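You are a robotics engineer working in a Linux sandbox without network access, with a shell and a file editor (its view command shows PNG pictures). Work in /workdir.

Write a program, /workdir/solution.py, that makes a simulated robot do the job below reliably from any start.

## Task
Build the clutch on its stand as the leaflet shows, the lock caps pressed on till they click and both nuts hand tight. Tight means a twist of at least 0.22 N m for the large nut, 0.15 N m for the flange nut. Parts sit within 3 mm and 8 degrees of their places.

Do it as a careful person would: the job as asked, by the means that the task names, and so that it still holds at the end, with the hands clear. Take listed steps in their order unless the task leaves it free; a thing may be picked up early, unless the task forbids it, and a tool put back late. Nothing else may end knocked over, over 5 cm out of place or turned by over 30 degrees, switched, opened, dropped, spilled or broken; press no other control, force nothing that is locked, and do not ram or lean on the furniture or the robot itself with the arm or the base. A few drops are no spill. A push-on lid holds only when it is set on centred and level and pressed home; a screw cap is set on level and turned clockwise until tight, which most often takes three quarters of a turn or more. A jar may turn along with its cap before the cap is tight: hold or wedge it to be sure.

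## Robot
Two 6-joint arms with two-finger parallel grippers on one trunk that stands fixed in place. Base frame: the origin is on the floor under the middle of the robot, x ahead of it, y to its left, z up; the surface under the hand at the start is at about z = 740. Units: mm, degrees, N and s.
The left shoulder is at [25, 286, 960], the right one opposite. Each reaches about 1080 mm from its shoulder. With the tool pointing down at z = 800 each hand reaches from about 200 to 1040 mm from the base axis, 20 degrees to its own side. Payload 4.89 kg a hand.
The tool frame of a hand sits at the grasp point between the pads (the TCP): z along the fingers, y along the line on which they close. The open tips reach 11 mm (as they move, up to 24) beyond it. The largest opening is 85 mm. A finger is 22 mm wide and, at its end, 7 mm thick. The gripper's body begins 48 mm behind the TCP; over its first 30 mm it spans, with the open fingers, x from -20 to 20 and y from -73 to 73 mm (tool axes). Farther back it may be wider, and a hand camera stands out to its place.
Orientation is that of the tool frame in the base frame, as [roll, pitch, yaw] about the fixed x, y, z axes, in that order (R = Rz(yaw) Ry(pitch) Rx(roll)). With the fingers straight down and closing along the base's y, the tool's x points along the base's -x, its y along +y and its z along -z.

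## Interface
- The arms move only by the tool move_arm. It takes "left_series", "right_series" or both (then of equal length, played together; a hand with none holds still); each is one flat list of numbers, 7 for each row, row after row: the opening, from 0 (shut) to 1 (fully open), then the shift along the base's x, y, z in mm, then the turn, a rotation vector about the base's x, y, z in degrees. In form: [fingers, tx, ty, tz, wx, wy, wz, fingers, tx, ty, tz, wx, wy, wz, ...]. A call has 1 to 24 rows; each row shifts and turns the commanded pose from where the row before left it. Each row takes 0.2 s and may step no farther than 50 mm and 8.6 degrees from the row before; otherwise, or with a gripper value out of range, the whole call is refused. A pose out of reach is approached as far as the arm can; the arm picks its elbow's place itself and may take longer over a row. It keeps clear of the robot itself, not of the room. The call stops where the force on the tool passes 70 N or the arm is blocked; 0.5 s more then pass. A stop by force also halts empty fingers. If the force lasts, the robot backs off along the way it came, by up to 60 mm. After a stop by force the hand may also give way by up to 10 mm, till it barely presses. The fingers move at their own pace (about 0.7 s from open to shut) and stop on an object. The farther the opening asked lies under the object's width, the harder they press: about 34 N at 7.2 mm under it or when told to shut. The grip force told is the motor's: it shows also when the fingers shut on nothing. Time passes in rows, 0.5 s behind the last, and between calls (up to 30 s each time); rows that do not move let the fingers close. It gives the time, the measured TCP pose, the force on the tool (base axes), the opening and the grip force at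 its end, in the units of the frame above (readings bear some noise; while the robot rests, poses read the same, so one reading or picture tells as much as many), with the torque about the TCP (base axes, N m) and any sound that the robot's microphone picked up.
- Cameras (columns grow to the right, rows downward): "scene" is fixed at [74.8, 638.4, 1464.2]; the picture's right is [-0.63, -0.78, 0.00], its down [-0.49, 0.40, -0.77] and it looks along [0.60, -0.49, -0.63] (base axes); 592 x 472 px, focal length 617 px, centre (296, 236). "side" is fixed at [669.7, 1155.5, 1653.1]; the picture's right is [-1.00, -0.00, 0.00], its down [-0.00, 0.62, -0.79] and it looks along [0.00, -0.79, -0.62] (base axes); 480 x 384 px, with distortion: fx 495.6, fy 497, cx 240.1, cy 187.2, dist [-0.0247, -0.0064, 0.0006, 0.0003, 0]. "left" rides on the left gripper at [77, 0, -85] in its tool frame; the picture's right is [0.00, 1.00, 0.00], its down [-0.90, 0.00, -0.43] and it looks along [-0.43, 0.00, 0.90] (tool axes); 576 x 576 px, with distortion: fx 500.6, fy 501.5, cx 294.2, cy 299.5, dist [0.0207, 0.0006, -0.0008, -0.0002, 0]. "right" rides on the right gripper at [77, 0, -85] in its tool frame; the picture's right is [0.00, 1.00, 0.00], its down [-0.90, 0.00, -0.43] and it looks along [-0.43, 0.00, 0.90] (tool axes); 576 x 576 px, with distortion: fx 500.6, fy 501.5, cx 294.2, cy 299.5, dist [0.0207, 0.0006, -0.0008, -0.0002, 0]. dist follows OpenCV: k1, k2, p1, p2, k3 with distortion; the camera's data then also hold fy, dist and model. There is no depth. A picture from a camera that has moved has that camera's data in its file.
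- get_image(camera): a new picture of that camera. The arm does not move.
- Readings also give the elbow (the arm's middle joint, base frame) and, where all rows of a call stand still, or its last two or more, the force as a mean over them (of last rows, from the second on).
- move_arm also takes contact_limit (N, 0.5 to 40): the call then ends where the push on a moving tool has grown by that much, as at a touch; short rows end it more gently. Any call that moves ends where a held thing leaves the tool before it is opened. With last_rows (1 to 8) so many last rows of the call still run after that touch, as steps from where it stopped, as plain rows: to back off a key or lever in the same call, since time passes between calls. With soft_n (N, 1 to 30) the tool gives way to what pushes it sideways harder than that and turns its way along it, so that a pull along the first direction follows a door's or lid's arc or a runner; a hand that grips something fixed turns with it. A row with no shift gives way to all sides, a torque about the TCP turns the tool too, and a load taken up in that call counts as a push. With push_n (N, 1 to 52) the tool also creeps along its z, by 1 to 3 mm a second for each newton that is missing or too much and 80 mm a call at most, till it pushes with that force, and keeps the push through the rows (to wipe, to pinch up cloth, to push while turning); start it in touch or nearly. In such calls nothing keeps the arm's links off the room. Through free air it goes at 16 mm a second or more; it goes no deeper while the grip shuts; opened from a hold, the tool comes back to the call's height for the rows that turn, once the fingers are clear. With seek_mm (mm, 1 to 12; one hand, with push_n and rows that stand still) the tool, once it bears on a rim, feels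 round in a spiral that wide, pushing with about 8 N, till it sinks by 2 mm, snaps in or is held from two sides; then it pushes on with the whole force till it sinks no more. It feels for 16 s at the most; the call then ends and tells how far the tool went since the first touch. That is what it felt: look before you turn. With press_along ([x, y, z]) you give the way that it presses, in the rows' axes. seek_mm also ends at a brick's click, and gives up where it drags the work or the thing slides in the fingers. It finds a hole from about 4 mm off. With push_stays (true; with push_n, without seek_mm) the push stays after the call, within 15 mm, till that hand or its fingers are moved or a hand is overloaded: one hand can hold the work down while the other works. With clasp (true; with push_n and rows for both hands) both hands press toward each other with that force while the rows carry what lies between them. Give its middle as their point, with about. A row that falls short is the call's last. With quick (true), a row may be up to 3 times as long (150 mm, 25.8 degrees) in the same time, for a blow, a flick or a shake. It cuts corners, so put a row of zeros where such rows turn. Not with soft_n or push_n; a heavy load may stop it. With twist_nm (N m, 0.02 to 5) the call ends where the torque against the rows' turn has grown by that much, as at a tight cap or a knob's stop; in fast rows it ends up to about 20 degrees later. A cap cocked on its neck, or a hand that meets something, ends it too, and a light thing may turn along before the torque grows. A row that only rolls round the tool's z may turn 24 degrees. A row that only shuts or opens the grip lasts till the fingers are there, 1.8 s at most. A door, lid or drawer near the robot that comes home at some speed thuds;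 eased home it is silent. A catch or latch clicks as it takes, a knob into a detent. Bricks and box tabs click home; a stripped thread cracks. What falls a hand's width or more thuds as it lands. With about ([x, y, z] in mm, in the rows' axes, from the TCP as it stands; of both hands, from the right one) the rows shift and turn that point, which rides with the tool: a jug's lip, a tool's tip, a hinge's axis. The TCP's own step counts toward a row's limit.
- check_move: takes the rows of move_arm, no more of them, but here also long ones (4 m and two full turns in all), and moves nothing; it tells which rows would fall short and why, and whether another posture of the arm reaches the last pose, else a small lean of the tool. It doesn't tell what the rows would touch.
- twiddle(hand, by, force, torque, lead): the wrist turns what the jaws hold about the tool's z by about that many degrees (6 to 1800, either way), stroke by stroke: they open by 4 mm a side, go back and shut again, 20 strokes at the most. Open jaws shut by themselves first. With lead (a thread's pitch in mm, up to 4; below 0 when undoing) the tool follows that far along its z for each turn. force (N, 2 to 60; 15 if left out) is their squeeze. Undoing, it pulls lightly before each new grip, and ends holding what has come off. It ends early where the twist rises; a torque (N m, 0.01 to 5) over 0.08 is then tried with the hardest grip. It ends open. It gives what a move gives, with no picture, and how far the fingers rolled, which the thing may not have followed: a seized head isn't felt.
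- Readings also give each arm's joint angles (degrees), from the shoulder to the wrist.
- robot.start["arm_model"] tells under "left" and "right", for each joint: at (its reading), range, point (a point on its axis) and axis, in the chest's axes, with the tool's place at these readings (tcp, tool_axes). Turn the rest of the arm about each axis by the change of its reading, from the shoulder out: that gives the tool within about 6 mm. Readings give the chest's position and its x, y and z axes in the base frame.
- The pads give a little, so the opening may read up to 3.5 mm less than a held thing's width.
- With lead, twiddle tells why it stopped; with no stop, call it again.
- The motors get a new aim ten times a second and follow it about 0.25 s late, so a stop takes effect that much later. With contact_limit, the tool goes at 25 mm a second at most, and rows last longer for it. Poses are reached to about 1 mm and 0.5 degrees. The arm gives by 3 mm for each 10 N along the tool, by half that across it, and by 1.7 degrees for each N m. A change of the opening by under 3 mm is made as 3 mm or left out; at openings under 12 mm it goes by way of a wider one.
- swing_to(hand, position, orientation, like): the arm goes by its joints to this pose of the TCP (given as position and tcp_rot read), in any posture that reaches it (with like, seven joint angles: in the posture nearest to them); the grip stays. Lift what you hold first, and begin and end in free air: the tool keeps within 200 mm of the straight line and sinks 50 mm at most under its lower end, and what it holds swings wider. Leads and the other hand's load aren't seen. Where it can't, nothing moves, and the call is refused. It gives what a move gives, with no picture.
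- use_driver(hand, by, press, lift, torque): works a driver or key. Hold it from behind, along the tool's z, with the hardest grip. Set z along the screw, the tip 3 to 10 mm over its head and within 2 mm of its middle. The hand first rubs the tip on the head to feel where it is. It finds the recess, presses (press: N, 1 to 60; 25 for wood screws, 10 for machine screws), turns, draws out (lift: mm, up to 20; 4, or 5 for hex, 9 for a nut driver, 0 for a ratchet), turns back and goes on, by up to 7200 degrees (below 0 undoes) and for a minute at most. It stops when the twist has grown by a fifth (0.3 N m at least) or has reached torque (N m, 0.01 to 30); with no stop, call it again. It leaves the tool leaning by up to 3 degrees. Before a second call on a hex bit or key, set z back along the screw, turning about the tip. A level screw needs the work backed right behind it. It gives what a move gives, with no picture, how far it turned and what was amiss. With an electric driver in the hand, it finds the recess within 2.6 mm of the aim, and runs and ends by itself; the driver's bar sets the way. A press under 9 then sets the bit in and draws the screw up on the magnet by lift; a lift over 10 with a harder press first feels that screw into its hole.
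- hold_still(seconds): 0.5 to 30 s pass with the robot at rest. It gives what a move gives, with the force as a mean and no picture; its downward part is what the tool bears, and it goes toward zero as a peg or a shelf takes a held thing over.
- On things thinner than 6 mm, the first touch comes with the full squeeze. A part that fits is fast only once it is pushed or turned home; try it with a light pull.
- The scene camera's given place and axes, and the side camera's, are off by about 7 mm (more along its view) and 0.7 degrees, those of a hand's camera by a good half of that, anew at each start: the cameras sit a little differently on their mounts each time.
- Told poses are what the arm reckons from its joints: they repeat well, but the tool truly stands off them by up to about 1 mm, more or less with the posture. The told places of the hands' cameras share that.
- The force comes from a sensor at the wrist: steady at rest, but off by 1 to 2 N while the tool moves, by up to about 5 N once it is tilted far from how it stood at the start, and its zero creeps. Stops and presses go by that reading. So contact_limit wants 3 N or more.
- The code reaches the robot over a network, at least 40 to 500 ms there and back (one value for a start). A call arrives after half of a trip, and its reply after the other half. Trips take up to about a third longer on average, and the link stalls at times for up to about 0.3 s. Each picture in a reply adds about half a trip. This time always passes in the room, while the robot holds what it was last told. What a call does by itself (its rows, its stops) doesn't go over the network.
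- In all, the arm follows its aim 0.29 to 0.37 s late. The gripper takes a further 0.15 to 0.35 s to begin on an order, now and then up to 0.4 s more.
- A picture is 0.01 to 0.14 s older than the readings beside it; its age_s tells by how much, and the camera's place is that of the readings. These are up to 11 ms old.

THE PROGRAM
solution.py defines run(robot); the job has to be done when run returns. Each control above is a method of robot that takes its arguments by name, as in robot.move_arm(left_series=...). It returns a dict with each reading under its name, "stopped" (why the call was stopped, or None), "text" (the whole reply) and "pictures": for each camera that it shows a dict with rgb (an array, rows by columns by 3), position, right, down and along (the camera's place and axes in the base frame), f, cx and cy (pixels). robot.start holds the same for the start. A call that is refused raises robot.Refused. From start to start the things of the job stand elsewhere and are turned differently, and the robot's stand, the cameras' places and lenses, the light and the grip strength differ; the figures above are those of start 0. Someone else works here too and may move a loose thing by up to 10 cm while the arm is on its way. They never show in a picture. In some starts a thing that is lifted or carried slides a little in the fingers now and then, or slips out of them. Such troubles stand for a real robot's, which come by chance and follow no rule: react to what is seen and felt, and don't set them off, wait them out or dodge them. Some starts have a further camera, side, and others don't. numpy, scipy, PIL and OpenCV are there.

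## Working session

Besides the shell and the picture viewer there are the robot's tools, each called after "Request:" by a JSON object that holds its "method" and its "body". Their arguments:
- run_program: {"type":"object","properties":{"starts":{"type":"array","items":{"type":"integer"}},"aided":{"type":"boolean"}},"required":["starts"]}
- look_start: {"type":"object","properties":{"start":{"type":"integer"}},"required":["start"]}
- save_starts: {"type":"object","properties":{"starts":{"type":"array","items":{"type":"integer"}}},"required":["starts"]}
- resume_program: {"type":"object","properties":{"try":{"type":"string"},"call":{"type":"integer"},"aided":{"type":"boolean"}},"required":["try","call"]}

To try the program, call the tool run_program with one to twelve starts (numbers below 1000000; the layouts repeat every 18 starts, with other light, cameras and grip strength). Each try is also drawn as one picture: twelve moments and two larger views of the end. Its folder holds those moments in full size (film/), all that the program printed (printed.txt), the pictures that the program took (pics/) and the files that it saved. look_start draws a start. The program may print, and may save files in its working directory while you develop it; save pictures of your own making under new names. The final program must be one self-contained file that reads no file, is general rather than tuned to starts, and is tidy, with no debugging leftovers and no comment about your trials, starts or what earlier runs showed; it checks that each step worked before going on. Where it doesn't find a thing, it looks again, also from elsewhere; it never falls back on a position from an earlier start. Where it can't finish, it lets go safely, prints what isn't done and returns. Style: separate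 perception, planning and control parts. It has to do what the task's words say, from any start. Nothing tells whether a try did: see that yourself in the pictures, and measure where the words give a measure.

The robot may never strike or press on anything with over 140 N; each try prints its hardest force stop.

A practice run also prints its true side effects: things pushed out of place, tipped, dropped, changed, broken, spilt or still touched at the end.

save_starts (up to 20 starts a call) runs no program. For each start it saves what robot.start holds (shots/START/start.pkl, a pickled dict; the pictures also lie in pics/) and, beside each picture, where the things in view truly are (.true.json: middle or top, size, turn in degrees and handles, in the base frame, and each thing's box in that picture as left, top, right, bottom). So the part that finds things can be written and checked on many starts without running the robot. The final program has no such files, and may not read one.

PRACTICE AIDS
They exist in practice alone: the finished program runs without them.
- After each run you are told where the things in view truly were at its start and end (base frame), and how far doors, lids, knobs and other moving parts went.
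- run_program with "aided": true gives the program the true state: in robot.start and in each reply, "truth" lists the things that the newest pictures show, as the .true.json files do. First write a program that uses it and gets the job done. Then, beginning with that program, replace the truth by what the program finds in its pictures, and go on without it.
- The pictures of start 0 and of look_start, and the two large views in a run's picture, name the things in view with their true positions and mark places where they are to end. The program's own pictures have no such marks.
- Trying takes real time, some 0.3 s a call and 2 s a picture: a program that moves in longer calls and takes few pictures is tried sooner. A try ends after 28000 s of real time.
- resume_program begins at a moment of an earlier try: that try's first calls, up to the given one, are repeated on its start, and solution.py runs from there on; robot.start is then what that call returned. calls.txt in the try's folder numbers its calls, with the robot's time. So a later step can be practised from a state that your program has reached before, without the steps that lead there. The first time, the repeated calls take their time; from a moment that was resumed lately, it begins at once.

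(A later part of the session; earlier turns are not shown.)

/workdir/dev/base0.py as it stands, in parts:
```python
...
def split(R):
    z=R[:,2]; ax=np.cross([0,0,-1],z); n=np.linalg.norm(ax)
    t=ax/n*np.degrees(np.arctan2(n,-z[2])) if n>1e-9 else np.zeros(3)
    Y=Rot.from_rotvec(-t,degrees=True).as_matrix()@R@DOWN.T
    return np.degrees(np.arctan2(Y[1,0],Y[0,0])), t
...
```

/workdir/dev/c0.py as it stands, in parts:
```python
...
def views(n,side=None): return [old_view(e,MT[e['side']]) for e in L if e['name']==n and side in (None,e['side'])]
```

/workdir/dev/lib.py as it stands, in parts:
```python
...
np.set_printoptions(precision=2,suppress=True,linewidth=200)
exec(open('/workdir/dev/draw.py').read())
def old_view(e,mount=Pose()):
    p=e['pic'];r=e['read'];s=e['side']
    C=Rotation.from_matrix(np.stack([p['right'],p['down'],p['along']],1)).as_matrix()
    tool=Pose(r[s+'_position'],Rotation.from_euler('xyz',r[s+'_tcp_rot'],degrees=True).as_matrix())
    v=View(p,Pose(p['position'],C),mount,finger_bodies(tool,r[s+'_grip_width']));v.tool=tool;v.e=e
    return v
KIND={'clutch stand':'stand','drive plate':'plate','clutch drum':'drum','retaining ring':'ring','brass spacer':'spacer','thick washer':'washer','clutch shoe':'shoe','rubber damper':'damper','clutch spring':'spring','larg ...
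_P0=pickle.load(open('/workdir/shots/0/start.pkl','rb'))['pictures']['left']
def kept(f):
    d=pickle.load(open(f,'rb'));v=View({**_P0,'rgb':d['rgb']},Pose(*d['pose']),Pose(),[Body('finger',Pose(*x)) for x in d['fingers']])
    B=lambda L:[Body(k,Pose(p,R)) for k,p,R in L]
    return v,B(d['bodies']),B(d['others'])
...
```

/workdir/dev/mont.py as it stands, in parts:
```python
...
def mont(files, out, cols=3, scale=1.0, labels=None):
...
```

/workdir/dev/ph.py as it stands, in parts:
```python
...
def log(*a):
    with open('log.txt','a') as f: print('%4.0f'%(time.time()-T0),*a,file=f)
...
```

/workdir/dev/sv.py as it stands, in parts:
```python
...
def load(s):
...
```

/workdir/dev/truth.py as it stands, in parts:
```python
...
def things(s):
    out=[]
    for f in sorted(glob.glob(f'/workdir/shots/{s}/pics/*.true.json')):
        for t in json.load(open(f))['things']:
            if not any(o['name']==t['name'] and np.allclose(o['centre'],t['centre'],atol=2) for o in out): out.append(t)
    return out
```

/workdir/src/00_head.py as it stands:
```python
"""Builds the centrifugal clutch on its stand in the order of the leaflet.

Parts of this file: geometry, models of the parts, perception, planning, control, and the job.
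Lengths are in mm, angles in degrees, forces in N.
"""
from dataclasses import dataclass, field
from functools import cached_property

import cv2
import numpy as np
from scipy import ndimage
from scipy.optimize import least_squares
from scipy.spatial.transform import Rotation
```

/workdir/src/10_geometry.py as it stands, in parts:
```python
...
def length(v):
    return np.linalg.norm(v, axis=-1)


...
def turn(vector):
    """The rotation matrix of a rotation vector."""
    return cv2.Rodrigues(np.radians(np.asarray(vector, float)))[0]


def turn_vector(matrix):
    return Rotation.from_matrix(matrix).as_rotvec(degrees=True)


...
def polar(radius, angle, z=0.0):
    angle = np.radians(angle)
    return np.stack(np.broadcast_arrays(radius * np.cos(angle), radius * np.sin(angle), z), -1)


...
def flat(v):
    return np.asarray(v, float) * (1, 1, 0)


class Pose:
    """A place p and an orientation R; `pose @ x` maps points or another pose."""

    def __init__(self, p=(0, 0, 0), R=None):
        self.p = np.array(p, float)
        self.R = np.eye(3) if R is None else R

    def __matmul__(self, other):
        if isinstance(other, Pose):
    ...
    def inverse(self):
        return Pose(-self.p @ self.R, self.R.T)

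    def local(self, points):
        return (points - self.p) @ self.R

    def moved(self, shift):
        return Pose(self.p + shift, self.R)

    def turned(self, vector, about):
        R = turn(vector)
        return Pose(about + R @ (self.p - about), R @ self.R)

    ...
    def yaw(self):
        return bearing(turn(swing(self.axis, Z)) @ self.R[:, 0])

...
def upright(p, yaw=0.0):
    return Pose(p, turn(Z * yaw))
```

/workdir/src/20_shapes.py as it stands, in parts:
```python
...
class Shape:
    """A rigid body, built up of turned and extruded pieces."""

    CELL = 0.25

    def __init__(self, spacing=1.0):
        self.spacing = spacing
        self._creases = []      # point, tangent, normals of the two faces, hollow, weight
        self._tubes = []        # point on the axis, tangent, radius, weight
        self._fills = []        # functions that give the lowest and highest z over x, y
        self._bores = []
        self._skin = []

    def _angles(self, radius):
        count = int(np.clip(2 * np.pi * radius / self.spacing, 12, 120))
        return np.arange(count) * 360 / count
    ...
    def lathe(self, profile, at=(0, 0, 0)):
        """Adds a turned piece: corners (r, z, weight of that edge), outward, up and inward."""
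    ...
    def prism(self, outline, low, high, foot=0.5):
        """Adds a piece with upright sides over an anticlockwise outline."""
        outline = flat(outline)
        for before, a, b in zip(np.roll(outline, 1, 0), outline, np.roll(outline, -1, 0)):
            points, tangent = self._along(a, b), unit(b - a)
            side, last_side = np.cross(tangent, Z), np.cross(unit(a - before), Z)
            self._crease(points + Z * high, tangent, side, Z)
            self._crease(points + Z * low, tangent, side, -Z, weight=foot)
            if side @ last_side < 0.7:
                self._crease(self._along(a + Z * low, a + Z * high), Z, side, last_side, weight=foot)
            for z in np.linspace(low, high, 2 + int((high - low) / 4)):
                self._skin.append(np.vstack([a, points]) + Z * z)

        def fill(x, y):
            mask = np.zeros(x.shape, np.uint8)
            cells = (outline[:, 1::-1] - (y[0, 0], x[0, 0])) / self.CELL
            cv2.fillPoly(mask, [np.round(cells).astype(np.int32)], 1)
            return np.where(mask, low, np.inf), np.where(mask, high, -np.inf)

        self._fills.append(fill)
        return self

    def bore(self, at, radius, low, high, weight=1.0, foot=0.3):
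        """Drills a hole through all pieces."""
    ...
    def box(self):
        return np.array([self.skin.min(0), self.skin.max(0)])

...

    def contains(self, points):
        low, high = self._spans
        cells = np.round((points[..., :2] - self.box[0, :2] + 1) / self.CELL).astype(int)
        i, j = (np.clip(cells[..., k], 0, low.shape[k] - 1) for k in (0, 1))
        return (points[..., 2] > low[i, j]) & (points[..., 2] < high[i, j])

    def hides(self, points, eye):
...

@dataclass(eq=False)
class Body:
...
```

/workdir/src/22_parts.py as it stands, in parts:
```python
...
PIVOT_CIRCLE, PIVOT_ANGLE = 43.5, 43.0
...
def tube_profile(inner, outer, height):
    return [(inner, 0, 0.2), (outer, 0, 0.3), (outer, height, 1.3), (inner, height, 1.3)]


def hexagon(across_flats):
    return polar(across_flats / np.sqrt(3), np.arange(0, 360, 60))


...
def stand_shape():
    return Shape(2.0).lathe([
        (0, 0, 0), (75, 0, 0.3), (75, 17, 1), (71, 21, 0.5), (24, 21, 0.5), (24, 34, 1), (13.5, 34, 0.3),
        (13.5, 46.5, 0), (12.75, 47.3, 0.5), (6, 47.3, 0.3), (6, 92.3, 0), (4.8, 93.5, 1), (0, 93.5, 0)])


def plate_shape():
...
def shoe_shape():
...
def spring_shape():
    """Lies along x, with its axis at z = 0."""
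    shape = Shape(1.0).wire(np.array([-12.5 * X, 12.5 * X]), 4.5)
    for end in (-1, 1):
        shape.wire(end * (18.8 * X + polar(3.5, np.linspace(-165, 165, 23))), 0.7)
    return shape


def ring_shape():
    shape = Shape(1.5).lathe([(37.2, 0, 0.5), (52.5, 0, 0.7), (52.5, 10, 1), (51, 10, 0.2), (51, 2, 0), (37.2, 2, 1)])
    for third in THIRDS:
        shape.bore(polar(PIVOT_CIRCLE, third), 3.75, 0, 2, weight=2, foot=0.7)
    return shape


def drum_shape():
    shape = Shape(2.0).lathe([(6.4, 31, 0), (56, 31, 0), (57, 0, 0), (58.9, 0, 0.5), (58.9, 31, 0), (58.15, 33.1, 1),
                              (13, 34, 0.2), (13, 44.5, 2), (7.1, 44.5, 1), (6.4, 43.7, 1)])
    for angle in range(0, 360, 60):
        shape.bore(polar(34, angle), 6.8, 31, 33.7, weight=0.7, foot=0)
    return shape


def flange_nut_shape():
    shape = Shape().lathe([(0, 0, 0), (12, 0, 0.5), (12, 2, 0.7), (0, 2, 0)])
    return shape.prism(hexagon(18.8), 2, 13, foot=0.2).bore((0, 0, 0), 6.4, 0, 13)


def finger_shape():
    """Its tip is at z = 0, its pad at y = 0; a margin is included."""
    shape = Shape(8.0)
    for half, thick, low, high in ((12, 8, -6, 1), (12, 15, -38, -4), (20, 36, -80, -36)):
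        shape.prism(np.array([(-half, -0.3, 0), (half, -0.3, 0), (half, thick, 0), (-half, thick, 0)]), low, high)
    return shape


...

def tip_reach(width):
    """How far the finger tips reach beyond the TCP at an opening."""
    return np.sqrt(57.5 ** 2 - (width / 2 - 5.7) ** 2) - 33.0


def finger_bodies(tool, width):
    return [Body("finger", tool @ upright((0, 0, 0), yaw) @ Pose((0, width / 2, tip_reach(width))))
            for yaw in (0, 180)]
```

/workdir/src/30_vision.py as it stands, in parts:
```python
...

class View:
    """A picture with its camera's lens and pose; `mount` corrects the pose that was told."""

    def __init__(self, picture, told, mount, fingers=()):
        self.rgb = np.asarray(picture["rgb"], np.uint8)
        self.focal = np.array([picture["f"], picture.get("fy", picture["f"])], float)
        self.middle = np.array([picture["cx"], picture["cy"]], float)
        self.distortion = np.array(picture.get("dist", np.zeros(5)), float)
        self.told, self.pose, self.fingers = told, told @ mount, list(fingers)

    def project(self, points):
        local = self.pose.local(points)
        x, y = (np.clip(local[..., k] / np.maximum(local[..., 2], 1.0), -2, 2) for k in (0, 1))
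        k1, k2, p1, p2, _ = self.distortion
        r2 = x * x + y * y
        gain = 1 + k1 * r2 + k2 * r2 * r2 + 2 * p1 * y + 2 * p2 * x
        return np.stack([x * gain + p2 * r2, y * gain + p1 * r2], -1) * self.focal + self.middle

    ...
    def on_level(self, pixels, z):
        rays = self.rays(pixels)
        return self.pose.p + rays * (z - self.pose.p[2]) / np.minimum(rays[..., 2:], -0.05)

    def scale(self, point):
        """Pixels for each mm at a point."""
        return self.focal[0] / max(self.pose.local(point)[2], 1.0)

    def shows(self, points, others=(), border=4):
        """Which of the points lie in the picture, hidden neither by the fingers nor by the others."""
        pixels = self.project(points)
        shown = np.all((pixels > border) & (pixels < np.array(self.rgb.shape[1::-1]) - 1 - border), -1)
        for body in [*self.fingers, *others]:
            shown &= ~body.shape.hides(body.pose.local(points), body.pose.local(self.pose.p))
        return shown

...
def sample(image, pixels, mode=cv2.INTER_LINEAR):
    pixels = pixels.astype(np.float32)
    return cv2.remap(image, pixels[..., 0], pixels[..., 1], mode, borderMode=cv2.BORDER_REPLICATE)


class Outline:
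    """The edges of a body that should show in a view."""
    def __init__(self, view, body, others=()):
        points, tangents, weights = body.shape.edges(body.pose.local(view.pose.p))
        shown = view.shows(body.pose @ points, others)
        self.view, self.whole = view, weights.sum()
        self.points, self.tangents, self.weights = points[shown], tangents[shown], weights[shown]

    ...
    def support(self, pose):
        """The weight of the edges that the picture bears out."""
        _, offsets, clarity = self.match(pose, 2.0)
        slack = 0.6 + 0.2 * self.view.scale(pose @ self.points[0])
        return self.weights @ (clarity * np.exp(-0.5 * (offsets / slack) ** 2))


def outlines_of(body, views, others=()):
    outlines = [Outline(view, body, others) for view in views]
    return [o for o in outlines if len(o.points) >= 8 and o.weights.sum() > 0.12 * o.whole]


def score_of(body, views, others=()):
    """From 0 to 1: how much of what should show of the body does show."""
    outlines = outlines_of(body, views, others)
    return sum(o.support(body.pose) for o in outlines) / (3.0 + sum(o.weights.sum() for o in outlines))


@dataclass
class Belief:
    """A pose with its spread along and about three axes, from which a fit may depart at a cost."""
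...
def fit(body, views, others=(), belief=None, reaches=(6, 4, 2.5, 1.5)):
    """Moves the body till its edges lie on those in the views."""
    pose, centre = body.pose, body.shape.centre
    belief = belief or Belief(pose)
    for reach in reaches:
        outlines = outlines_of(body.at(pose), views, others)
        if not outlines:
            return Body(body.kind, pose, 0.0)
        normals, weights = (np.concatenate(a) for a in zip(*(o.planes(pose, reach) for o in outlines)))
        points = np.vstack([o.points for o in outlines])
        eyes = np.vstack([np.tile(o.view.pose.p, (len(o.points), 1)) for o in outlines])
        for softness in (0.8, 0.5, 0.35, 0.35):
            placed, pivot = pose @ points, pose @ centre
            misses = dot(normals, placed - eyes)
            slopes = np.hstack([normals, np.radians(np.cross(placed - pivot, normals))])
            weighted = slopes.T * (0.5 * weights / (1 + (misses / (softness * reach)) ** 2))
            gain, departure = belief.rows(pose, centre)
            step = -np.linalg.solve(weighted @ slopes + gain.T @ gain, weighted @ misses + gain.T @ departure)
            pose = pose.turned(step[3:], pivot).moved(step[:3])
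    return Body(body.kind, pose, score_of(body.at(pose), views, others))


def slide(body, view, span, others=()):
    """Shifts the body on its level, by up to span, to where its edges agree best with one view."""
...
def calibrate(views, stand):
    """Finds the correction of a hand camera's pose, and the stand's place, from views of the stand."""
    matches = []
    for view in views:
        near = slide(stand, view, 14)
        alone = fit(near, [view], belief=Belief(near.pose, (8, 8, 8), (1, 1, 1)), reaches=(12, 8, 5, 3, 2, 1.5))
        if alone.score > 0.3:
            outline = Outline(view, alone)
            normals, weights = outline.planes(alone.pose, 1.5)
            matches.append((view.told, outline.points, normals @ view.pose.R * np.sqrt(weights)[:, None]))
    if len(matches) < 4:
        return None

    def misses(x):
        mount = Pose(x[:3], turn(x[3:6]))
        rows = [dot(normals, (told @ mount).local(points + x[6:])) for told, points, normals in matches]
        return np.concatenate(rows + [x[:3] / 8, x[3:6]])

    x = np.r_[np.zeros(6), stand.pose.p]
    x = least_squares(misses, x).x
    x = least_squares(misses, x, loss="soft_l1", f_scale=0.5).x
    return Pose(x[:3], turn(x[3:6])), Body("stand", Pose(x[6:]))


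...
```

View /workdir/view/a.png

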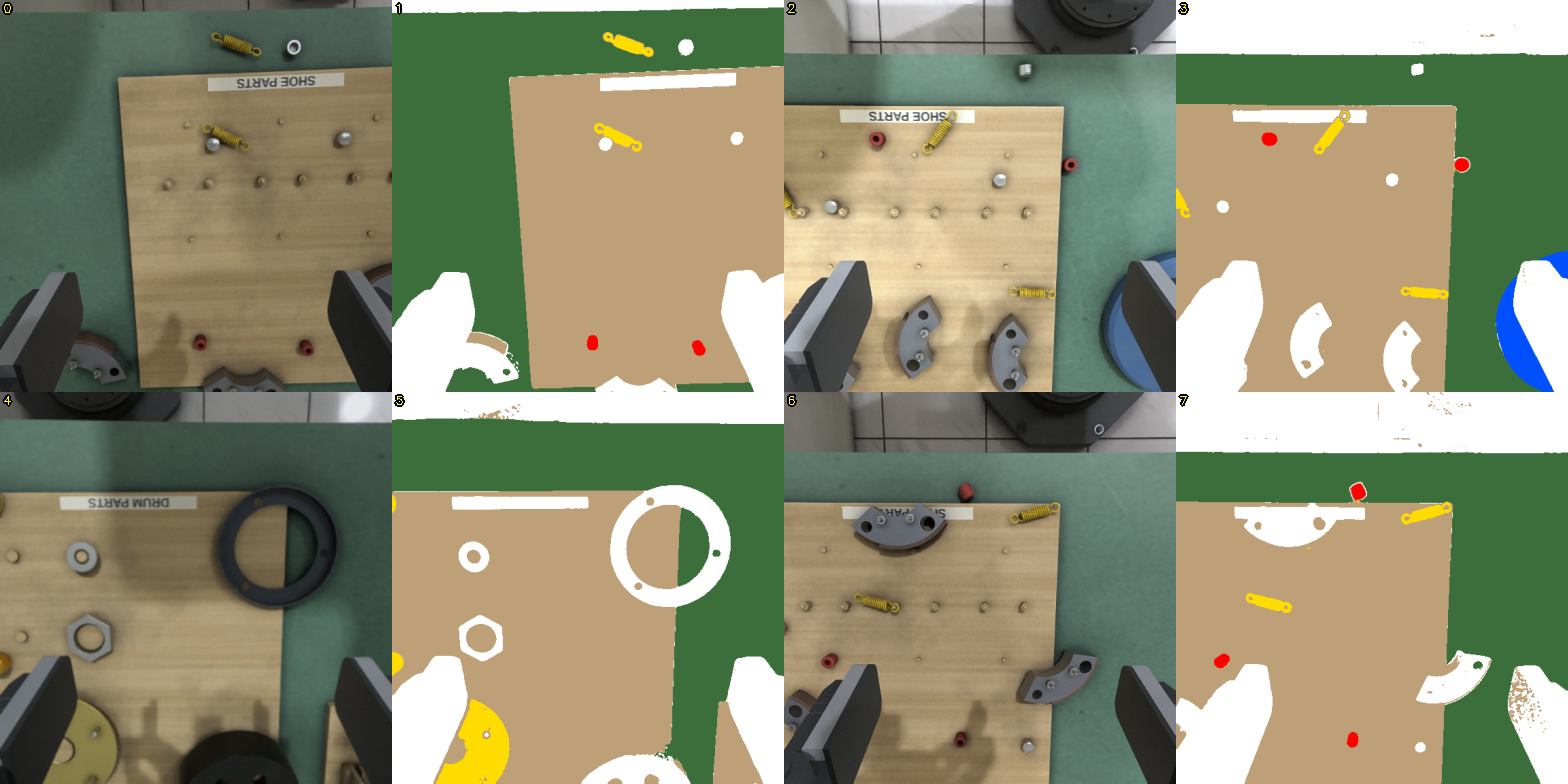

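```bash
cd /workdir && mkdir -p old && cp -r src old/src_v1 && cp -r dev old/dev_v1 && python3 - <<'E'
t=open('src/20_shapes.py').read()
t=t.replace('''    CELL = 0.25

    def __init__(self, spacing=1.0):
        self.spacing = spacing
''','''    def __init__(self, spacing=1.0, cell=0.25):
        self.spacing, self.cell = spacing, cell
''').replace('self.CELL','self.cell')
t=t.replace('''                self._skin.append(np.vstack([a, points]) + Z * z)

''','''                self._skin.append(np.vstack([a, points]) + Z * z)
        face = grid(outline.min(0), outline.max(0), max(3.0, self.spacing))
        self._skin.append(face[inside(outline, face) > 0] + Z * high)

''')
t=t.replace('''    def contains(self, points):
        low, high = self._spans
        cells = np.round((points[..., :2] - self.box[0, :2] + 1) / self.cell).astype(int)
        i, j = (np.clip(cells[..., k], 0, low.shape[k] - 1) for k in (0, 1))
        return (points[..., 2] > low[i, j]) & (points[..., 2] < high[i, j])
''','''    def span(self, points):
        """The lowest and highest z of the body over each point."""
        low, high = self._spans
        cells = np.round((points[..., :2] - self.box[0, :2] + 1) / self.cell).astype(int)
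        i, j = (np.clip(cells[..., k], 0, low.shape[k] - 1) for k in (0, 1))
        return low[i, j], high[i, j]

    def contains(self, points):
        low, high = self.span(points)
        return (points[..., 2] > low) & (points[..., 2] < high)

    @cached_property
    def core(self):
        """Points spread through the inside."""
        points = np.random.default_rng(0).uniform(*self.box, (2000, 3))
        return points[self.contains(points)][:400]
''')
t=t[:t.index('@dataclass(eq=False)')]+'''class Group(Shape):
    """Bodies that move as one."""

    def __init__(self, members):
        super().__init__()
        self.members = list(members)
        self._skin = [member.skin for member in members]

    def hides(self, points, eye):
        return np.any([member.hides(points, eye) for member in self.members], 0)

    def edges(self, eye):
        found = []
        for member in self.members:
            points, tangents, weights = member.shape.edges(member.pose.local(eye))
            found.append((member.pose @ points, tangents @ member.pose.R.T, weights))
        points, tangents, weights = (np.concatenate(column) for column in zip(*found))
        shown = ~self.hides(points, eye)
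        return points[shown], tangents[shown], weights[shown]


@dataclass
class Grip:
    """Where a part may be held between the pads."""
    at: np.ndarray      # midway between the pads, at the top of the faces that they hold
    across: float       # the bearing along which the fingers close
    width: float
    depth: float        # how far the tips should reach below `at`
    least: float        # and how far they must
    play: float = 7.0   # how far `at` may lie off the middle of the pads
    cost: float = 0.0


@dataclass(eq=False)
class Kind:
    name: str
    shape: Shape
    colour: str = ""
    count: int = 1
    period: int = 360           # of its symmetry about z; 0 if it is round
    reversible: bool = False    # the same either way up
    rests: tuple = (0,)         # turns about x in which it may lie
    grips: tuple = ()
    squeeze: float = 10.0       # how far under its width the fingers are told to close


@dataclass(eq=False)
class Body:
    """A thing of some kind at a pose. `score` and `evidence` tell how well pictures bore it out."""
    kind: Kind
    pose: Pose
    score: float = 0.0
    evidence: float = 0.0

    @property
    def shape(self):
        return self.kind.shape

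    @property
    def centre(self):
        return self.pose @ self.shape.centre

    @cached_property
    def skin(self):
        return self.pose @ self.shape.skin

    def at(self, pose):
        return Body(self.kind, pose, self.score, self.evidence)

    def contains(self, points):
        return self.shape.contains(self.pose.local(points))

    def hides(self, points, eye):
        return self.shape.hides(self.pose.local(points), self.pose.local(eye))

    def near(self, other, gap=0.0):
        return length(self.centre - other.centre) < self.shape.radius + other.shape.radius + gap

    def clashes(self, other):
        """Whether the two claim much the same space."""
        return self.near(other) and any(a.contains(b.pose @ b.shape.core).mean() > 0.25
                                        for a, b in ((self, other), (other, self)))
'''
open('src/20_shapes.py','w').write(t)

t=open('src/10_geometry.py').read()
t=t.replace('''class Pose:''','''def grid(low, high, step, z=0.0):
    """Points a step apart over a level rectangle."""
    x, y = np.meshgrid(np.arange(low[0], high[0], step), np.arange(low[1], high[1], step), indexing="ij")
    return np.stack([x.ravel(), y.ravel(), np.full(x.size, z)], 1)


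def inside(outline, points):
    """How far each point lies inside the outline, seen from above; below 0 if it lies outside."""
    corners = np.array(outline[:, :2], np.float32)
    return np.array([cv2.pointPolygonTest(corners, (float(x), float(y)), True) for x, y, _ in points])


def hull(points):
    return points[cv2.convexHull(np.array(points[:, :2], np.float32), returnPoints=False).ravel()]


class Pose:''')
open('src/10_geometry.py','w').write(t)

t=open('src/22_parts.py').read()
t=t[:t.index('def finger_shape')]+'''def damper_shape():
    return Shape().lathe([(2.65, 0.8, 0.7), (3.35, 0, 0.4), (5, 0, 0.4), (6, 1, 1), (6, 11, 1), (5, 12, 0.4),
                          (3.35, 12, 0.4), (2.65, 11.2, 0.7)])


def cap_shape():
    return Shape().lathe([(3.3, 0, 1.5), (6, 0, 1), (6, 7.2, 0), (5.6, 8, 1.1), (0, 8, 0), (0, 7, 0), (3.3, 7, 0)])


def board_shape(pegs):
    """A board with pegs, each given as x, y and the radius and top of its steps."""
    shape = Shape(4.0, 0.5).prism(BOARD_CORNERS, 0, 8.6)
    for x, y, *steps in pegs:
        profile = [(0, 0, 0)]
        for radius, top in steps:
            profile += [(radius, profile[-1][1], 0.3), (radius, top, 0.5)]
        shape.lathe(profile + [(0, profile[-1][1], 0)], (x, y, 8.8))
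    return shape


def finger_shape():
    """Its tip is at z = 0, its pad at y = 0; a margin is included."""
    shape = Shape(3.0)
    for half, thick, low, high in ((12, 8, -6, 1), (12, 15, -38, -4), (20, 36, -80, -36)):
        shape.prism(np.array([(-half, -0.3, 0), (half, -0.3, 0), (half, thick, 0), (-half, thick, 0)]), low, high)
    return shape


def grips_around(top, width, depth, least, bearings=range(0, 180, 15)):
    return tuple(Grip(Z * top, across, width, depth, least) for across in bearings)


FLATS = (30, 90, 150)
BOARD_CORNERS = np.array([(-1, -1, 0), (1, -1, 0), (1, 1, 0), (-1, 1, 0)]) * (155.0, 139.5, 0)

STAND = Kind("stand", stand_shape(), "blue", period=0)
PLATE = Kind("drive plate", plate_shape(), "yellow", period=120,
             grips=tuple(Grip(polar(PIVOT_CIRCLE, PIVOT_ANGLE + third, 18.7), PIVOT_ANGLE + third, 9, 14, 11, 0)
                         for third in THIRDS))
LARGE_NUT = Kind("large nut", Shape(1.5).prism(hexagon(38.8), 0, 10).bore((0, 0, 0), 14.4, 0, 10), "grey",
                 period=60, reversible=True, grips=grips_around(10, 38.8, 8, 4, FLATS))
DAMPER = Kind("damper", damper_shape(), "red", 3, period=0, reversible=True, rests=(0, 90),
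              grips=grips_around(12, 12, 9, 5), squeeze=5)
SHOE = Kind("shoe", shoe_shape(), "grey", 3, grips=(Grip(np.array([39.3, 0, 16]), 0, 31.4, 8, 5, 0),))
SPRING = Kind("spring", spring_shape(), "yellow", 3, period=180, reversible=True, rests=(0, 60),
              grips=(Grip(Z * 0, 0, 46, 3.5, 2), Grip(Z * 0, 90, 9, 3.5, 2, cost=1)), squeeze=5)
RING = Kind("retaining ring", ring_shape(), "grey", period=120,
            grips=tuple(Grip(polar(51, third + 60 + aside, 10), third + 60 + aside, 2.5, 6.5, 4, 0, abs(aside) / 20)
                        for third in THIRDS for aside in (0, -25, 25)))
CAP = Kind("lock cap", cap_shape(), "grey", 3, period=0, rests=(0, 90, 180), grips=grips_around(8, 12, 5, 3.5))
SPACER = Kind("spacer", Shape().lathe(tube_profile(6.3, 10, 14)), "yellow", period=0, reversible=True,
              rests=(0, 90), grips=grips_around(14, 20, 9, 4))
DRUM = Kind("drum", drum_shape(), "grey", period=60, grips=grips_around(44.5, 26, 9, 7))
WASHER = Kind("washer", Shape().lathe(tube_profile(6.3, 13, 3)), "grey", period=0, reversible=True,
              grips=grips_around(3, 26, 5, 1.8))
FLANGE_NUT = Kind("flange nut", flange_nut_shape(), "yellow", period=60, rests=(0, 100, 180),
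                  grips=grips_around(13, 18.8, 9, 4, FLATS))
PARTS = (DRUM, PLATE, RING, SHOE, LARGE_NUT, SPRING, FLANGE_NUT, WASHER, SPACER, DAMPER, CAP)

PEG_ROWS = (-80, 5, 90)
BOARDS = (Kind("drum parts board", board_shape([(82, -72, (20, 14), (13, 17.5)), (-25, -40, (13, 4)), (-25, -105, (5, 4)),
                                                (-100, -105, (5, 4)), (-100, -40, (8, 11), (5, 13.5))]), "wood"),
          Kind("shoe parts board", board_shape([(-5.5, y, (2.2, 3)) for y in PEG_ROWS]
                                               + [(-112.5, y, (2.8, 2)) for y in PEG_ROWS]
                                               + [(-60, y + aside, (3.6, 9), (1.8, 13))
                                                  for y in PEG_ROWS for aside in (-18.8, 18.8)]), "wood"))
FINGER = Kind("finger", finger_shape())


'''+t[t.index('def tip_reach'):].replace('Body("finger"','Body(FINGER')
open('src/22_parts.py','w').write(t)

t=open('src/30_vision.py').read()
t=t.replace('''class View:
    """A picture with its camera's lens and pose; `mount` corrects the pose that was told."""

    def __init__(self, picture, told, mount, fingers=()):
''','''# Logarithms of red and blue over green: of the bench's mat, roughly, and of other things against the mat.
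MAT_TINT = np.array([-0.27, -0.16])
TINTS = {"mat": (0, 0), "wood": (0.43, -0.17), "grey": (0.28, 0.12), "yellow": (0.4, -0.48), "red": (1.05, 0.05),
         "blue": (-0.02, 0.43)}


class View:
    """A picture with its camera's lens and pose; `mount` corrects the pose that was told."""

    def __init__(self, picture, told, mount, fingers=(), mat=MAT_TINT):
''').replace("self.told, self.pose, self.fingers = told, told @ mount, list(fingers)","self.told, self.pose, self.fingers, self.mat = told, told @ mount, list(fingers), mat")
t=t.replace("shown &= ~body.shape.hides(body.pose.local(points), body.pose.local(self.pose.p))\n        return shown","""if shown.any():
                shown[shown] = ~body.hides(points[shown], self.pose.p)
        return shown

    @cached_property
    def tints(self):
        logs = np.log(cv2.GaussianBlur(self.rgb.astype(np.float32), (0, 0), 0.8) + 2)
        return logs[..., ::2] - logs[..., 1:2]

    @cached_property
    def colours(self):
        \"\"\"For each named colour the mask of the pixels that come nearest to it.\"\"\"
        nearest = np.argmin([length(self.tints - np.float32(self.mat + tint)) for tint in TINTS.values()], 0)
        return {name: np.uint8(nearest == k) for k, name in enumerate(TINTS)}

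    def coloured(self, points, colour):
        return sample(self.colours[colour], self.project(points)[None], cv2.INTER_NEAREST)[0]""")
a,b=t.index('def score_of'),t.index('@dataclass\nclass Belief')
t=t[:a]+'''def judged(body, outlines):
    """The body with its score, from 0 to 1: how much of what should show of it does show, in its colour."""
    if not outlines:
        return Body(body.kind, body.pose, 0.0, -np.inf)
    borne, whole = sum(o.support(body.pose) for o in outlines), 3.0 + sum(o.weights.sum() for o in outlines)
    if body.kind.colour:
        core = body.pose @ body.shape.core
        shown = [(o.view, core[o.view.shows(core, o.others)]) for o in outlines]
        hits = np.concatenate([[1]] + [view.coloured(points, body.kind.colour) for view, points in shown if len(points)])
        borne *= min(1.0, 2 * hits.mean())
    return Body(body.kind, body.pose, borne / whole, borne - 0.4 * whole)


'''+t[b:]
t=t.replace("self.view, self.whole = view, weights.sum()","self.view, self.others, self.whole = view, others, weights.sum()")
t=t.replace('''    belief = belief or Belief(pose)
    for reach in reaches:
        outlines = outlines_of(body.at(pose), views, others)
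        if not outlines:
            return Body(body.kind, pose, 0.0)
''','''    belief = belief or Belief(pose)
    outlines, drawn = outlines_of(body, views, others), pose
    for reach in reaches:
        if not outlines:
            break
''').replace('''    return Body(body.kind, pose, score_of(body.at(pose), views, others))
''','''        if length(pose @ centre - drawn @ centre) + length(turn_vector(pose.R @ drawn.R.T)) / 2 > 1:
            outlines, drawn = outlines_of(body.at(pose), views, others), pose
    return judged(body.at(pose), outlines)
''').replace('Body("stand", Pose(x[6:]))','Body(STAND, Pose(x[6:]))')
t=t.replace('''    outlines = [Outline(view, body, others) for view in views]
''','''    others = [other for other in others if other.near(body, 30)]
    outlines = [Outline(view, body, others) for view in views]
''')
open('src/30_vision.py','w').write(t)
E
cat > src/32_finding.py <<'E'
# ======================================================================================
# Perception: finding the stand, the boards and the parts
# ======================================================================================

FAINT, SURE = 0.38, 0.55    # scores from which a body is kept in mind, and from which it is trusted


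def best(bodies):
    return max(bodies, key=lambda body: body.evidence)


def overhead(view, level):
    """Points 1 mm apart on a level under the view, as rows and columns, and their pixels."""
    height, width = view.rgb.shape[:2]
    middle = view.on_level(view.middle, level)
    corners = np.clip(view.on_level([(0, 0), (width, 0), (0, height), (width, height)], level), middle - 350, middle + 350)
    low, high = np.floor(corners.min(0)), np.floor(corners.max(0))
    points = grid(low, high, 1.0, level).reshape(int(high[0] - low[0]), -1, 3)
    return points, view.project(points)


@cache
def spot_filter(kind):
    """Gives about 1 on a lone patch with the footprint of the kind, however that is turned."""
    shape = kind.shape
    radius = length(flat(shape.skin - shape.centre)).max()
    size = int(1.15 * radius + 5)
    circles = shape.centre + polar(np.arange(2 * size)[:, None], np.arange(0, 360, 5))
    cover = np.isfinite(shape.span(circles)[1]).mean(1)
    distance = np.hypot(*np.mgrid[-size:size + 1, -size:size + 1])
    inner, outer = cover[np.round(distance).astype(int)], (distance > radius + 1.5) & (distance <= size)
    return np.float32((inner - outer * inner.sum() / outer.sum()) / (inner ** 2).sum())


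class Patches:
    """What a view shows, from above, once the known bodies are painted out."""

    def __init__(self, view, level, known):
        self.view = view
        self.points, self.pixels = overhead(view, level)
        self.open = np.pad(np.ones(np.array(view.rgb.shape[:2]) - 2, np.uint8), 1)
        self.masks = {colour: mask * self.open for colour, mask in view.colours.items()}
        for body in [*view.fingers, *known]:
            self.paint_out(body)

    def paint_out(self, body):
        cover, radius = np.zeros_like(self.open), int(2 * self.view.scale(body.centre)) + 1
        for u, v in np.unique(np.int32(self.view.project(body.skin)), axis=0):
            cv2.circle(cover, (int(u), int(v)), radius, 1, -1)
        for colour, mask in self.masks.items():
            if body.kind.colour in (colour, "") or (body.kind in (PLATE, STAND) and colour == "grey"):
                mask[cover > 0] = 0

    def spots(self, kind):
        """Places that look like the kind, each with a measure of that."""
        mask = np.float32(sample(self.masks[kind.colour], self.pixels, cv2.INTER_NEAREST))
        likeness = cv2.GaussianBlur(cv2.filter2D(mask, -1, spot_filter(kind), borderType=cv2.BORDER_CONSTANT), (0, 0), 1)
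        peaks = (likeness > 0.3) & (likeness == ndimage.maximum_filter(likeness, int(kind.shape.radius) + 3))
        return [(measure, point, self.view) for measure, point in zip(likeness[peaks], self.points[peaks])]


def ways_to_lie(kind, rest):
    """The orientations in which the kind looks different when it lies in one of its rests."""
    period = kind.period if rest % 180 == 0 else 180 if kind.reversible and rest == 90 else 360
    step = np.clip(400 / kind.shape.radius, 7.5, 15 if kind.period else 30)
    return [turn(Z * yaw) @ turn(X * rest) for yaw in np.arange(0, max(period, 1), step)]


def recognise(kind, centre, views, others, hint=None):
    """The best pose of a part whose middle is about at centre; the first view shows it best."""
    span, guesses = 3 + 0.25 * kind.shape.radius, []
    others = [other for other in others if other.near(Body(kind, Pose(centre)), 60)]
    for rest in kind.rests:
        slid = [slide(Body(kind, Pose(centre, R) @ Pose(-kind.shape.centre)), views[0], span)
                for R in ways_to_lie(kind, rest)]
        guesses += sorted(slid, key=lambda body: -body.score)[:2]
        if rest == 90 and not kind.reversible:
            guesses.append(guesses[-2].at(guesses[-2].pose.turned(Z * 180, guesses[-2].centre)))
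    if hint:
        guesses.append(slide(hint, views[0], span))
    reaches = [reach for reach in (16, 11, 8, 6, 4, 2.5, 1.5) if reach < 6 * views[0].scale(centre)]
    return best(fit(guess, views, others, Belief(guess.pose, (8, 8, 4), (10, 10, 10)), reaches) for guess in guesses)


def find_stand(view, level):
    """The stand, if the view shows it."""
    spots = sorted(Patches(view, level + 20, []).spots(STAND), key=lambda spot: -spot[0])
    for _, point, _ in spots[:3]:
        guess = slide(Body(STAND, Pose(point - 20 * Z)), view, 30)
        stand = fit(guess, [view], belief=Belief(guess.pose, (20, 20, 10), (1, 1, 1)), reaches=(12, 8, 5, 3, 2, 1.5))
        if stand.score > FAINT:
            return stand.at(Pose(stand.pose.p))
    return None


def fit_level(body, views, others=(), spread=(10, 3), reaches=(12, 8, 5, 3, 2, 1.5)):
    """Fits a body that stands on the bench; `spread` is the doubt of its place and yaw."""
    belief = Belief(body.pose, (spread[0], spread[0], 0.01), (0.003, 0.003, spread[1]))
    return fit(body, views, others, belief, reaches)


def find_board(view, level):
    """The rough pose of the largest board in the view."""
    points, pixels = overhead(view, level + 9)
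    wood = sample(np.pad(view.colours["wood"][1:-1, 1:-1], 1), pixels, cv2.INTER_NEAREST)
    labels, count = ndimage.label(cv2.morphologyEx(wood, cv2.MORPH_OPEN, np.ones((9, 9))))
    if not count:
        return None
    patch = points[labels == 1 + np.argmax(np.bincount(labels.ravel())[1:])]
    middle = flat(patch.min(0) + patch.max(0)) / 2 + Z * level
    guess = max((slide(Body(BOARDS[0], upright(middle, yaw)), view, 50) for yaw in np.arange(-30, 31, 1.5)),
                key=lambda body: body.score)
    board = fit_level(guess, [view])
    return board if board.score > 0.25 else None


class Scene:
    """What is known to stand on the bench. The clutch is the stand with the parts that are on it."""

    def __init__(self, stand):
        self.level = stand.pose.p[2]
        self.clutch = Body(Kind("clutch", Group([stand.at(Pose())])), stand.pose)
        self.boards = {}
        self.loose = []

    @property
    def built(self):
        return [member.at(self.clutch.pose @ member.pose) for member in self.clutch.shape.members]

    def build_in(self, members):
        """Makes the clutch consist of these bodies."""
        frame = self.clutch.pose
        self.clutch = Body(Kind("clutch", Group([body.at(frame.inverse() @ body.pose) for body in members])), frame)

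    def bodies(self, without=None):
        return [*self.built, *self.boards.values(), *(body for body in self.loose if body is not without)]

    def parts(self, kind):
        return sorted((body for body in self.loose if body.kind is kind), key=lambda body: -body.score)

    def replace(self, old, new):
        self.loose = [body for body in self.loose if body is not old] + ([new] if new else [])

    @property
    def area(self):
        """The outline of the boards and the stand: there is bench under it and nothing foreign in it."""
        return hull(np.vstack([self.clutch.skin] + [board.pose @ BOARD_CORNERS for board in self.boards.values()]))

    def ground(self, points):
        """The height of the bench, a board or the clutch under each point."""
        tops = [body.pose.p[2] + 0.2 + body.shape.span(body.pose.local(points))[1]
                for body in [*self.built, *self.boards.values()]]
        return np.maximum(np.max(tops, 0), self.level)

    def landing(self, view, point, height):
        """Where the line of sight to the point comes down to a height over the ground."""
        levels = self.level + height + np.arange(90, -1, -1.0)
        line = view.pose.p + np.outer((levels - view.pose.p[2]) / (point - view.pose.p)[2], point - view.pose.p)
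        ground = np.median(self.ground(line[:, None] + polar(6, np.arange(0, 360, 45))), 1)
        return line[np.argmax(levels - height <= ground + 0.5)]

    def track_clutch(self, views, others=()):
        """Follows the clutch if it has moved a little. Tells whether the views show it."""
        spread = (4, 3 if len(self.clutch.shape.members) > 1 else 0.003)
        seen = fit_level(self.clutch, views, others, spread, (10, 6, 4, 2.5, 1.5))
        if seen.score > FAINT:
            self.clutch = seen.at(upright(flat(seen.pose.p) + Z * self.level, seen.pose.yaw))
        return seen.score > FAINT

    def review(self, views):
        """Measures the loose parts that the views show anew, and forgets those that are gone."""
        for body in sorted(self.loose, key=lambda body: -body.shape.radius):
            others, core = self.bodies(body), body.pose @ body.shape.core[:60]
            clear = [view for view in views if view.shows(core, [b for b in others if b.near(body, 30)], 15).mean() > 0.8]
            if clear:
                seen = fit(body, clear, others, Belief(body.pose, (3, 3, 1.5), (5, 5, 5)), (9, 6, 4, 2.5, 1.5))
                self.replace(body, seen if seen.score > FAINT else None)

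    def search(self, views, kinds=PARTS):
        """Looks in the views for the parts that are not accounted for."""
        def wanting(kind):
            return kind.count - sum(body.kind is kind for body in [*self.built, *self.trusted()])

        if not any(wanting(kind) > 0 for kind in kinds):
            return
        maps, area = [Patches(view, self.level + 15, self.built + self.trusted()) for view in views], self.area
        for kind in kinds:
            spots = [spot for patches in maps for spot in patches.spots(kind)] if wanting(kind) > 0 else []
            tried = []
            for _, point, view in sorted(spots, key=lambda spot: -spot[0]):
                centre = self.landing(view, point, 0.5 * np.ptp(kind.shape.box[:, 2]))
                if inside(area, [centre])[0] < -150 or any(length(centre - p) < 0.6 * kind.shape.radius for p in tried):
                    continue
                tried.append(centre)
                seeing = [view] + [v for v in views if v is not view and v.shows(centre[None])[0]]
                body = recognise(kind, centre, seeing, [*self.built, *self.boards.values(), *self.trusted()])
                if self.admit(body) and body.score > SURE:
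                    for patches in maps:
                        patches.paint_out(body)
                if wanting(kind) <= 0 or len(tried) >= 4 * kind.count:
                    break

    def trusted(self):
        return [body for body in self.loose if body.score > SURE]

    def admit(self, body):
        """Takes a body in, unless better ones claim its place or make up its count."""
        rivals = [other for other in self.loose if other.clashes(body)]
        rivals += [other for other in self.parts(body.kind) if other not in rivals][
            body.kind.count - 1 - sum(member.kind is body.kind for member in self.built):]
        if body.score < max([FAINT] + [other.score for other in rivals]) or any(b.clashes(body) for b in self.built):
            return False
        self.loose = [other for other in self.loose if other not in rivals] + [body]
        return True
E
sed -i 's/from functools import cached_property/from functools import cache, cached_property/' src/00_head.py
python3 - <<'E'
t=open('/workdir/dev/lib.py').read()
t=t.replace("KIND={'clutch stand':'stand','drive plate':'plate','clutch drum':'drum','retaining ring':'ring','brass spacer':'spacer','thick washer':'washer','clutch shoe':'shoe','rubber damper':'damper','clutch spring':'spring','large nut':'large nut','flange nut':'flange nut'}",
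"KIND={'clutch stand':STAND,'drive plate':PLATE,'clutch drum':DRUM,'retaining ring':RING,'brass spacer':SPACER,'thick washer':WASHER,'clutch shoe':SHOE,'rubber damper':DAMPER,'clutch spring':SPRING,'large nut':LARGE_NUT,'flange nut':FLANGE_NUT,'lock cap':CAP}\nBYNAME={k.name:k for k in (*PARTS,*BOARDS,STAND,FINGER)};BYNAME.update(plate=PLATE,ring=RING,cap=CAP)")
t=t.replace("Body('finger'","Body(FINGER").replace("Body(k,Pose(p,R))","Body(BYNAME[k],Pose(p,R))")
open('/workdir/dev/lib.py','w').write(t)
t=open('/workdir/dev/draw.py').read().replace("b.kind,","b.kind.name,")
open('/workdir/dev/draw.py','w').write(t)
E
cat > dev/t_find.py <<'E'
from sv import *
def scene_of(s,verbose=True):
    D=load(s);t0=time.time();T=things(s);sc=Scene(Body(STAND,Pose(D['left'][1])));SV={}
    for side,(vs,sp) in D.items():
        ov=[v for v in vs if v.e['name']=='over'];st=[find_stand(old_view(v.e),740) for v in ov]
        mat=np.median(np.vstack([sample(v.tints,v.project(sp+polar(95,np.arange(0,360,3)))[None])[0] for v in vs if v.e['name']=='stand']),0)
        for v in vs: v.mat=mat;v.pose=v.pose.moved(D['left'][1]-sp)
        sv=SV[side]=[v for v in vs if v.e['name']=='survey']
        b=best([b for b in (find_board(v,sc.level) for v in ov) if b]);bs=[fit_level(Body(k,b.pose),sv) for k in BOARDS];sc.boards[side]=max(bs,key=lambda b:b.score)
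        print(s,side,'stand',[x and (np.round(x.pose.p-sp),round(float(x.score),2)) for x in st],'board %.2f'%b.score,['%.2f'%x.score for x in bs],'%.1f'%length(sc.boards[side].pose.p-b.pose.p))
    t1=time.time()
    sc.search(SV['left']+SV['right'])
    out=[]
    for k in PARTS:
        for b in sc.parts(k):
            d=min([length(b.centre-t['centre']) for t in T if KIND.get(t['name']) is k]+[999])
            out.append('%s %.2f%s%s'%(k.name.split()[-1][:4],b.score,' t%d'%b.pose.tilt if b.pose.tilt>8 else '',' D%d'%d if 4<d<999 else ''))
        if len(sc.parts(k))<k.count: out.append('MISSING '+k.name)
    print('   %.0f+%.0fs'%(t1-t0,time.time()-t1),', '.join(out),flush=True)
    pickle.dump(dict(stand=sc.clutch.pose.p,boards={k:(b.kind.name,b.pose.p,b.pose.R) for k,b in sc.boards.items()},loose=[(b.kind.name,b.pose.p,b.pose.R,b.score) for b in sc.loose]),open(f'/workdir/data/scene{s}.pkl','wb'))
    return sc,SV
if __name__=='__main__':
    for s in map(int,sys.argv[1:]): sc,SV=scene_of(s)
    mont([whole(v,sc.loose+list(sc.boards.values())) for k in SV for v in SV[k]],'/workdir/view/a.png',4,.68)
E
cd dev && python3 t_find.py 0 13
```

```text
0 left stand [None, (array([-2., -7., -2.]), 0.73)] board 0.71 ['0.63', '0.47'] 0.5
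0 right stand [None, (array([ 0.,  4., -6.]), 0.79)] board 0.67 ['0.61', '0.66'] 0.6
   5+10s drum 0.75, plat 0.72, ring 0.58 D4, shoe 0.83, shoe 0.82, shoe 0.80 t12, nut 0.83, spri 0.77 t57, spri 0.75 t10, spri 0.66, nut 0.69, wash 0.86, spac 0.85, damp 0.74, damp 0.72, damp 0.61, cap 0.80, cap 0.77 t11, cap 0.67
13 left stand [None, (array([-3., -6.,  3.]), 0.66)] board 0.72 ['0.71', '0.55'] 1.1
13 right stand [None, (array([-1.,  0.,  2.]), 0.81)] board 0.65 ['0.59', '0.64'] 1.1
   4+8s drum 0.73, plat 0.66, ring 0.67, shoe 0.82, shoe 0.76, shoe 0.75, nut 0.81, spri 0.76 t22, spri 0.61, spri 0.56, nut 0.64, wash 0.83, spac 0.77, damp 0.69, damp 0.66, damp 0.63, cap 0.72, cap 0.71 t179, cap 0.70
```

```bash
cd /workdir/dev && export OMP_NUM_THREADS=1 OPENBLAS_NUM_THREADS=1 && (python3 t_find.py 1 2 3 4 5 6 7 8 > /tmp/o1 2>&1 & python3 t_find.py 9 10 11 12 14 15 16 17 > /tmp/o2 2>&1; wait; cat /tmp/o1 /tmp/o2 | sed 's/array//g' | awk '/stand/{printf "%s %s | ", $1, substr($0,index($0,"board")); if($0 !~ /\(\[/) printf "NOSTAND "; next}{print ""; print}')
```

```text
1 board 0.72 ['0.61', '0.46'] 0.5 | 1 board 0.75 ['0.47', '0.55'] 1.3 | 
   4+12s drum 0.76, plat 0.66, ring 0.82, shoe 0.57, shoe 0.56, shoe 0.54, nut 0.71, spri 0.67, spri 0.62, spri 0.55, nut 0.68, wash 0.82, spac 0.79, damp 0.57, damp 0.53 D5, damp 0.49, cap 0.64, cap 0.54 t88, cap 0.53 t19
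2 board 0.68 ['0.51', '0.38'] 0.3 | 2 board 0.70 ['0.64', '0.71'] 0.1 | 
   4+10s drum 0.81, plat 0.59, ring 0.72 t10 D4, shoe 0.83, shoe 0.83, shoe 0.82, nut 0.67, spri 0.79 D8, spri 0.60 t47, spri 0.60 t18, nut 0.64, wash 0.79, spac 0.65, damp 0.76, damp 0.72, damp 0.67, cap 0.90 t11, cap 0.78, cap 0.72
3 board 0.69 ['0.67', '0.53'] 1.0 | NOSTAND 3 board 0.70 ['0.52', '0.60'] 0.7 | 
   4+11s drum 0.74, plat 0.69, ring 0.79 t8, shoe 0.68, MISSING shoe, nut 0.81, spri 0.51 t8, spri 0.51, spri 0.51, nut 0.66, wash 0.82, spac 0.75, damp 0.65, damp 0.64, damp 0.62, cap 0.71, cap 0.68, cap 0.66
4 board 0.74 ['0.69', '0.54'] 0.7 | 4 board 0.72 ['0.62', '0.73'] 0.6 | NOSTAND 
   4+8s drum 0.77, plat 0.71, ring 0.46 D8, shoe 0.85, shoe 0.83, shoe 0.80, nut 0.82, spri 0.72, spri 0.63, spri 0.63, nut 0.69, wash 0.86, spac 0.85, damp 0.74, damp 0.67, damp 0.66, cap 0.76, cap 0.69, cap 0.65
5 board 0.73 ['0.77', '0.61'] 0.2 | 5 board 0.70 ['0.61', '0.63'] 0.4 | 
   4+9s drum 0.78, plat 0.73, ring 0.56 D6, shoe 0.77, shoe 0.76, shoe 0.73, nut 0.82, spri 0.69 t8, spri 0.51, spri 0.50, nut 0.72, wash 0.85, spac 0.82, damp 0.67, damp 0.67, damp 0.62, cap 0.75 t178, cap 0.74, cap 0.72
6 board 0.72 ['0.53', '0.41'] 0.7 | 6 board 0.73 ['0.64', '0.73'] 0.6 | NOSTAND 
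   4+11s drum 0.70, plat 0.54, ring 0.71 t9, shoe 0.86, shoe 0.76, shoe 0.73, nut 0.66, spri 0.64, spri 0.62, spri 0.51, nut 0.68, MISSING washer, spac 0.87, damp 0.71, damp 0.68, damp 0.67 D219, cap 0.68 t10, cap 0.68, cap 0.56
7 board 0.67 ['0.57', '0.42'] 1.6 | 7 board 0.65 ['0.60', '0.68'] 0.3 | 
   4+10s drum 0.79 t8, plat 0.63, ring 0.60 t8, shoe 0.82, shoe 0.80, shoe 0.80, nut 0.74, spri 0.67 D5, spri 0.58, spri 0.57 t34, nut 0.75, wash 0.73, spac 0.62, damp 0.74, damp 0.71, damp 0.70, cap 0.74, cap 0.72, cap 0.64
8 board 0.73 ['0.69', '0.53'] 0.2 | NOSTAND 8 board 0.68 ['0.64', '0.72'] 0.6 | 
   4+9s drum 0.77, plat 0.70, ring 0.82 t16 D6, shoe 0.76, shoe 0.73, shoe 0.70, nut 0.81 t18, spri 0.64, spri 0.59, spri 0.56, nut 0.57 t9, wash 0.82, spac 0.63 t90 D432, damp 0.70, damp 0.68, damp 0.64, cap 0.76, cap 0.68, cap 0.60 t82
9 board 0.65 ['0.49', '0.37'] 3.0 | 9 board 0.65 ['0.40', '0.47'] 1.3 | NOSTAND 
   4+13s drum 0.69, plat 0.54, ring 0.48 D5, shoe 0.67, shoe 0.50, MISSING shoe, nut 0.88, spri 0.59, spri 0.54 t43, spri 0.52, nut 0.63, wash 0.85, spac 0.69 t87 D385, damp 0.59, damp 0.51, damp 0.47, cap 0.60 t85, cap 0.52, cap 0.49
10 board 0.70 ['0.68', '0.51'] 0.3 | 10 board 0.70 ['0.57', '0.66'] 0.6 | 
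   4+11s drum 0.75, plat 0.69, ring 0.76 t15 D6, shoe 0.86, shoe 0.76 t8, shoe 0.76, nut 0.81, spri 0.74 t57, spri 0.62, spri 0.60, nut 0.70, wash 0.85, spac 0.83, damp 0.72, damp 0.71, damp 0.60, cap 0.71 t8, cap 0.68, cap 0.57 t87
11 board 0.72 ['0.51', '0.39'] 1.4 | 11 board 0.72 ['0.62', '0.69'] 0.5 | NOSTAND 
   4+10s drum 0.79, plat 0.54, ring 0.71 t16 D6, shoe 0.84 t12, shoe 0.82, shoe 0.81, nut 0.87, spri 0.75, spri 0.70 t11, spri 0.60, nut 0.59, wash 0.84, spac 0.84, damp 0.73, damp 0.73, damp 0.57 t89, cap 0.77, cap 0.74, cap 0.70
12 board 0.64 ['0.61', '0.46'] 0.5 | NOSTAND 12 board 0.62 ['0.48', '0.53'] 1.3 | 
   4+9s drum 0.65, plat 0.67, ring 0.69 t21 D6, shoe 0.75, shoe 0.62, shoe 0.59 t8, nut 0.83, spri 0.66, spri 0.50 t56, spri 0.49, MISSING flange nut, wash 0.86, spac 0.73, damp 0.65, damp 0.57, damp 0.46, cap 0.79 t10, cap 0.59, cap 0.56 t88
14 board 0.68 ['0.67', '0.51'] 0.6 | 14 board 0.66 ['0.60', '0.71'] 0.7 | 
   4+10s drum 0.81, plat 0.71, ring 0.56 t16 D5, shoe 0.83, shoe 0.79, shoe 0.76, nut 0.81, spri 0.74, spri 0.62, spri 0.54, nut 0.72, wash 0.84, spac 0.82, damp 0.72, damp 0.70, damp 0.67, cap 0.78, cap 0.72, cap 0.62
15 board 0.74 ['0.66', '0.51'] 0.5 | 15 board 0.54 ['0.36', '0.40'] 2.1 | 
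   4+14s drum 0.69, plat 0.65, ring 0.58 t12 D8, shoe 0.56 D4, shoe 0.54, shoe 0.53, nut 0.80, spri 0.65 t10, spri 0.60, spri 0.44 t67 D10, nut 0.66, wash 0.87, spac 0.69, damp 0.73, damp 0.43, MISSING damper, cap 0.74 t72, cap 0.58, cap 0.54 t89
16 board 0.70 ['0.59', '0.44'] 0.5 | 16 board 0.67 ['0.50', '0.57'] 0.1 | 
   4+9s drum 0.74, plat 0.60, ring 0.73 D7, shoe 0.70, shoe 0.67, shoe 0.58, nut 0.77, spri 0.60, spri 0.59, spri 0.46, nut 0.68, wash 0.83, spac 0.82, damp 0.63 t11, damp 0.60, damp 0.56, cap 0.79, cap 0.62, cap 0.60 t87
17 board 0.71 ['0.47', '0.36'] 1.1 | NOSTAND 17 board 0.69 ['0.58', '0.66'] 0.7 | 
   4+11s drum 0.60, plat 0.56, ring 0.65, shoe 0.83 t10, shoe 0.70, shoe 0.69 t11, nut 0.74, spri 0.81, spri 0.68, spri 0.53, MISSING flange nut, wash 0.76, spac 0.70, damp 0.69, damp 0.68, damp 0.65, cap 0.77, cap 0.64, cap 0.53 t89
```

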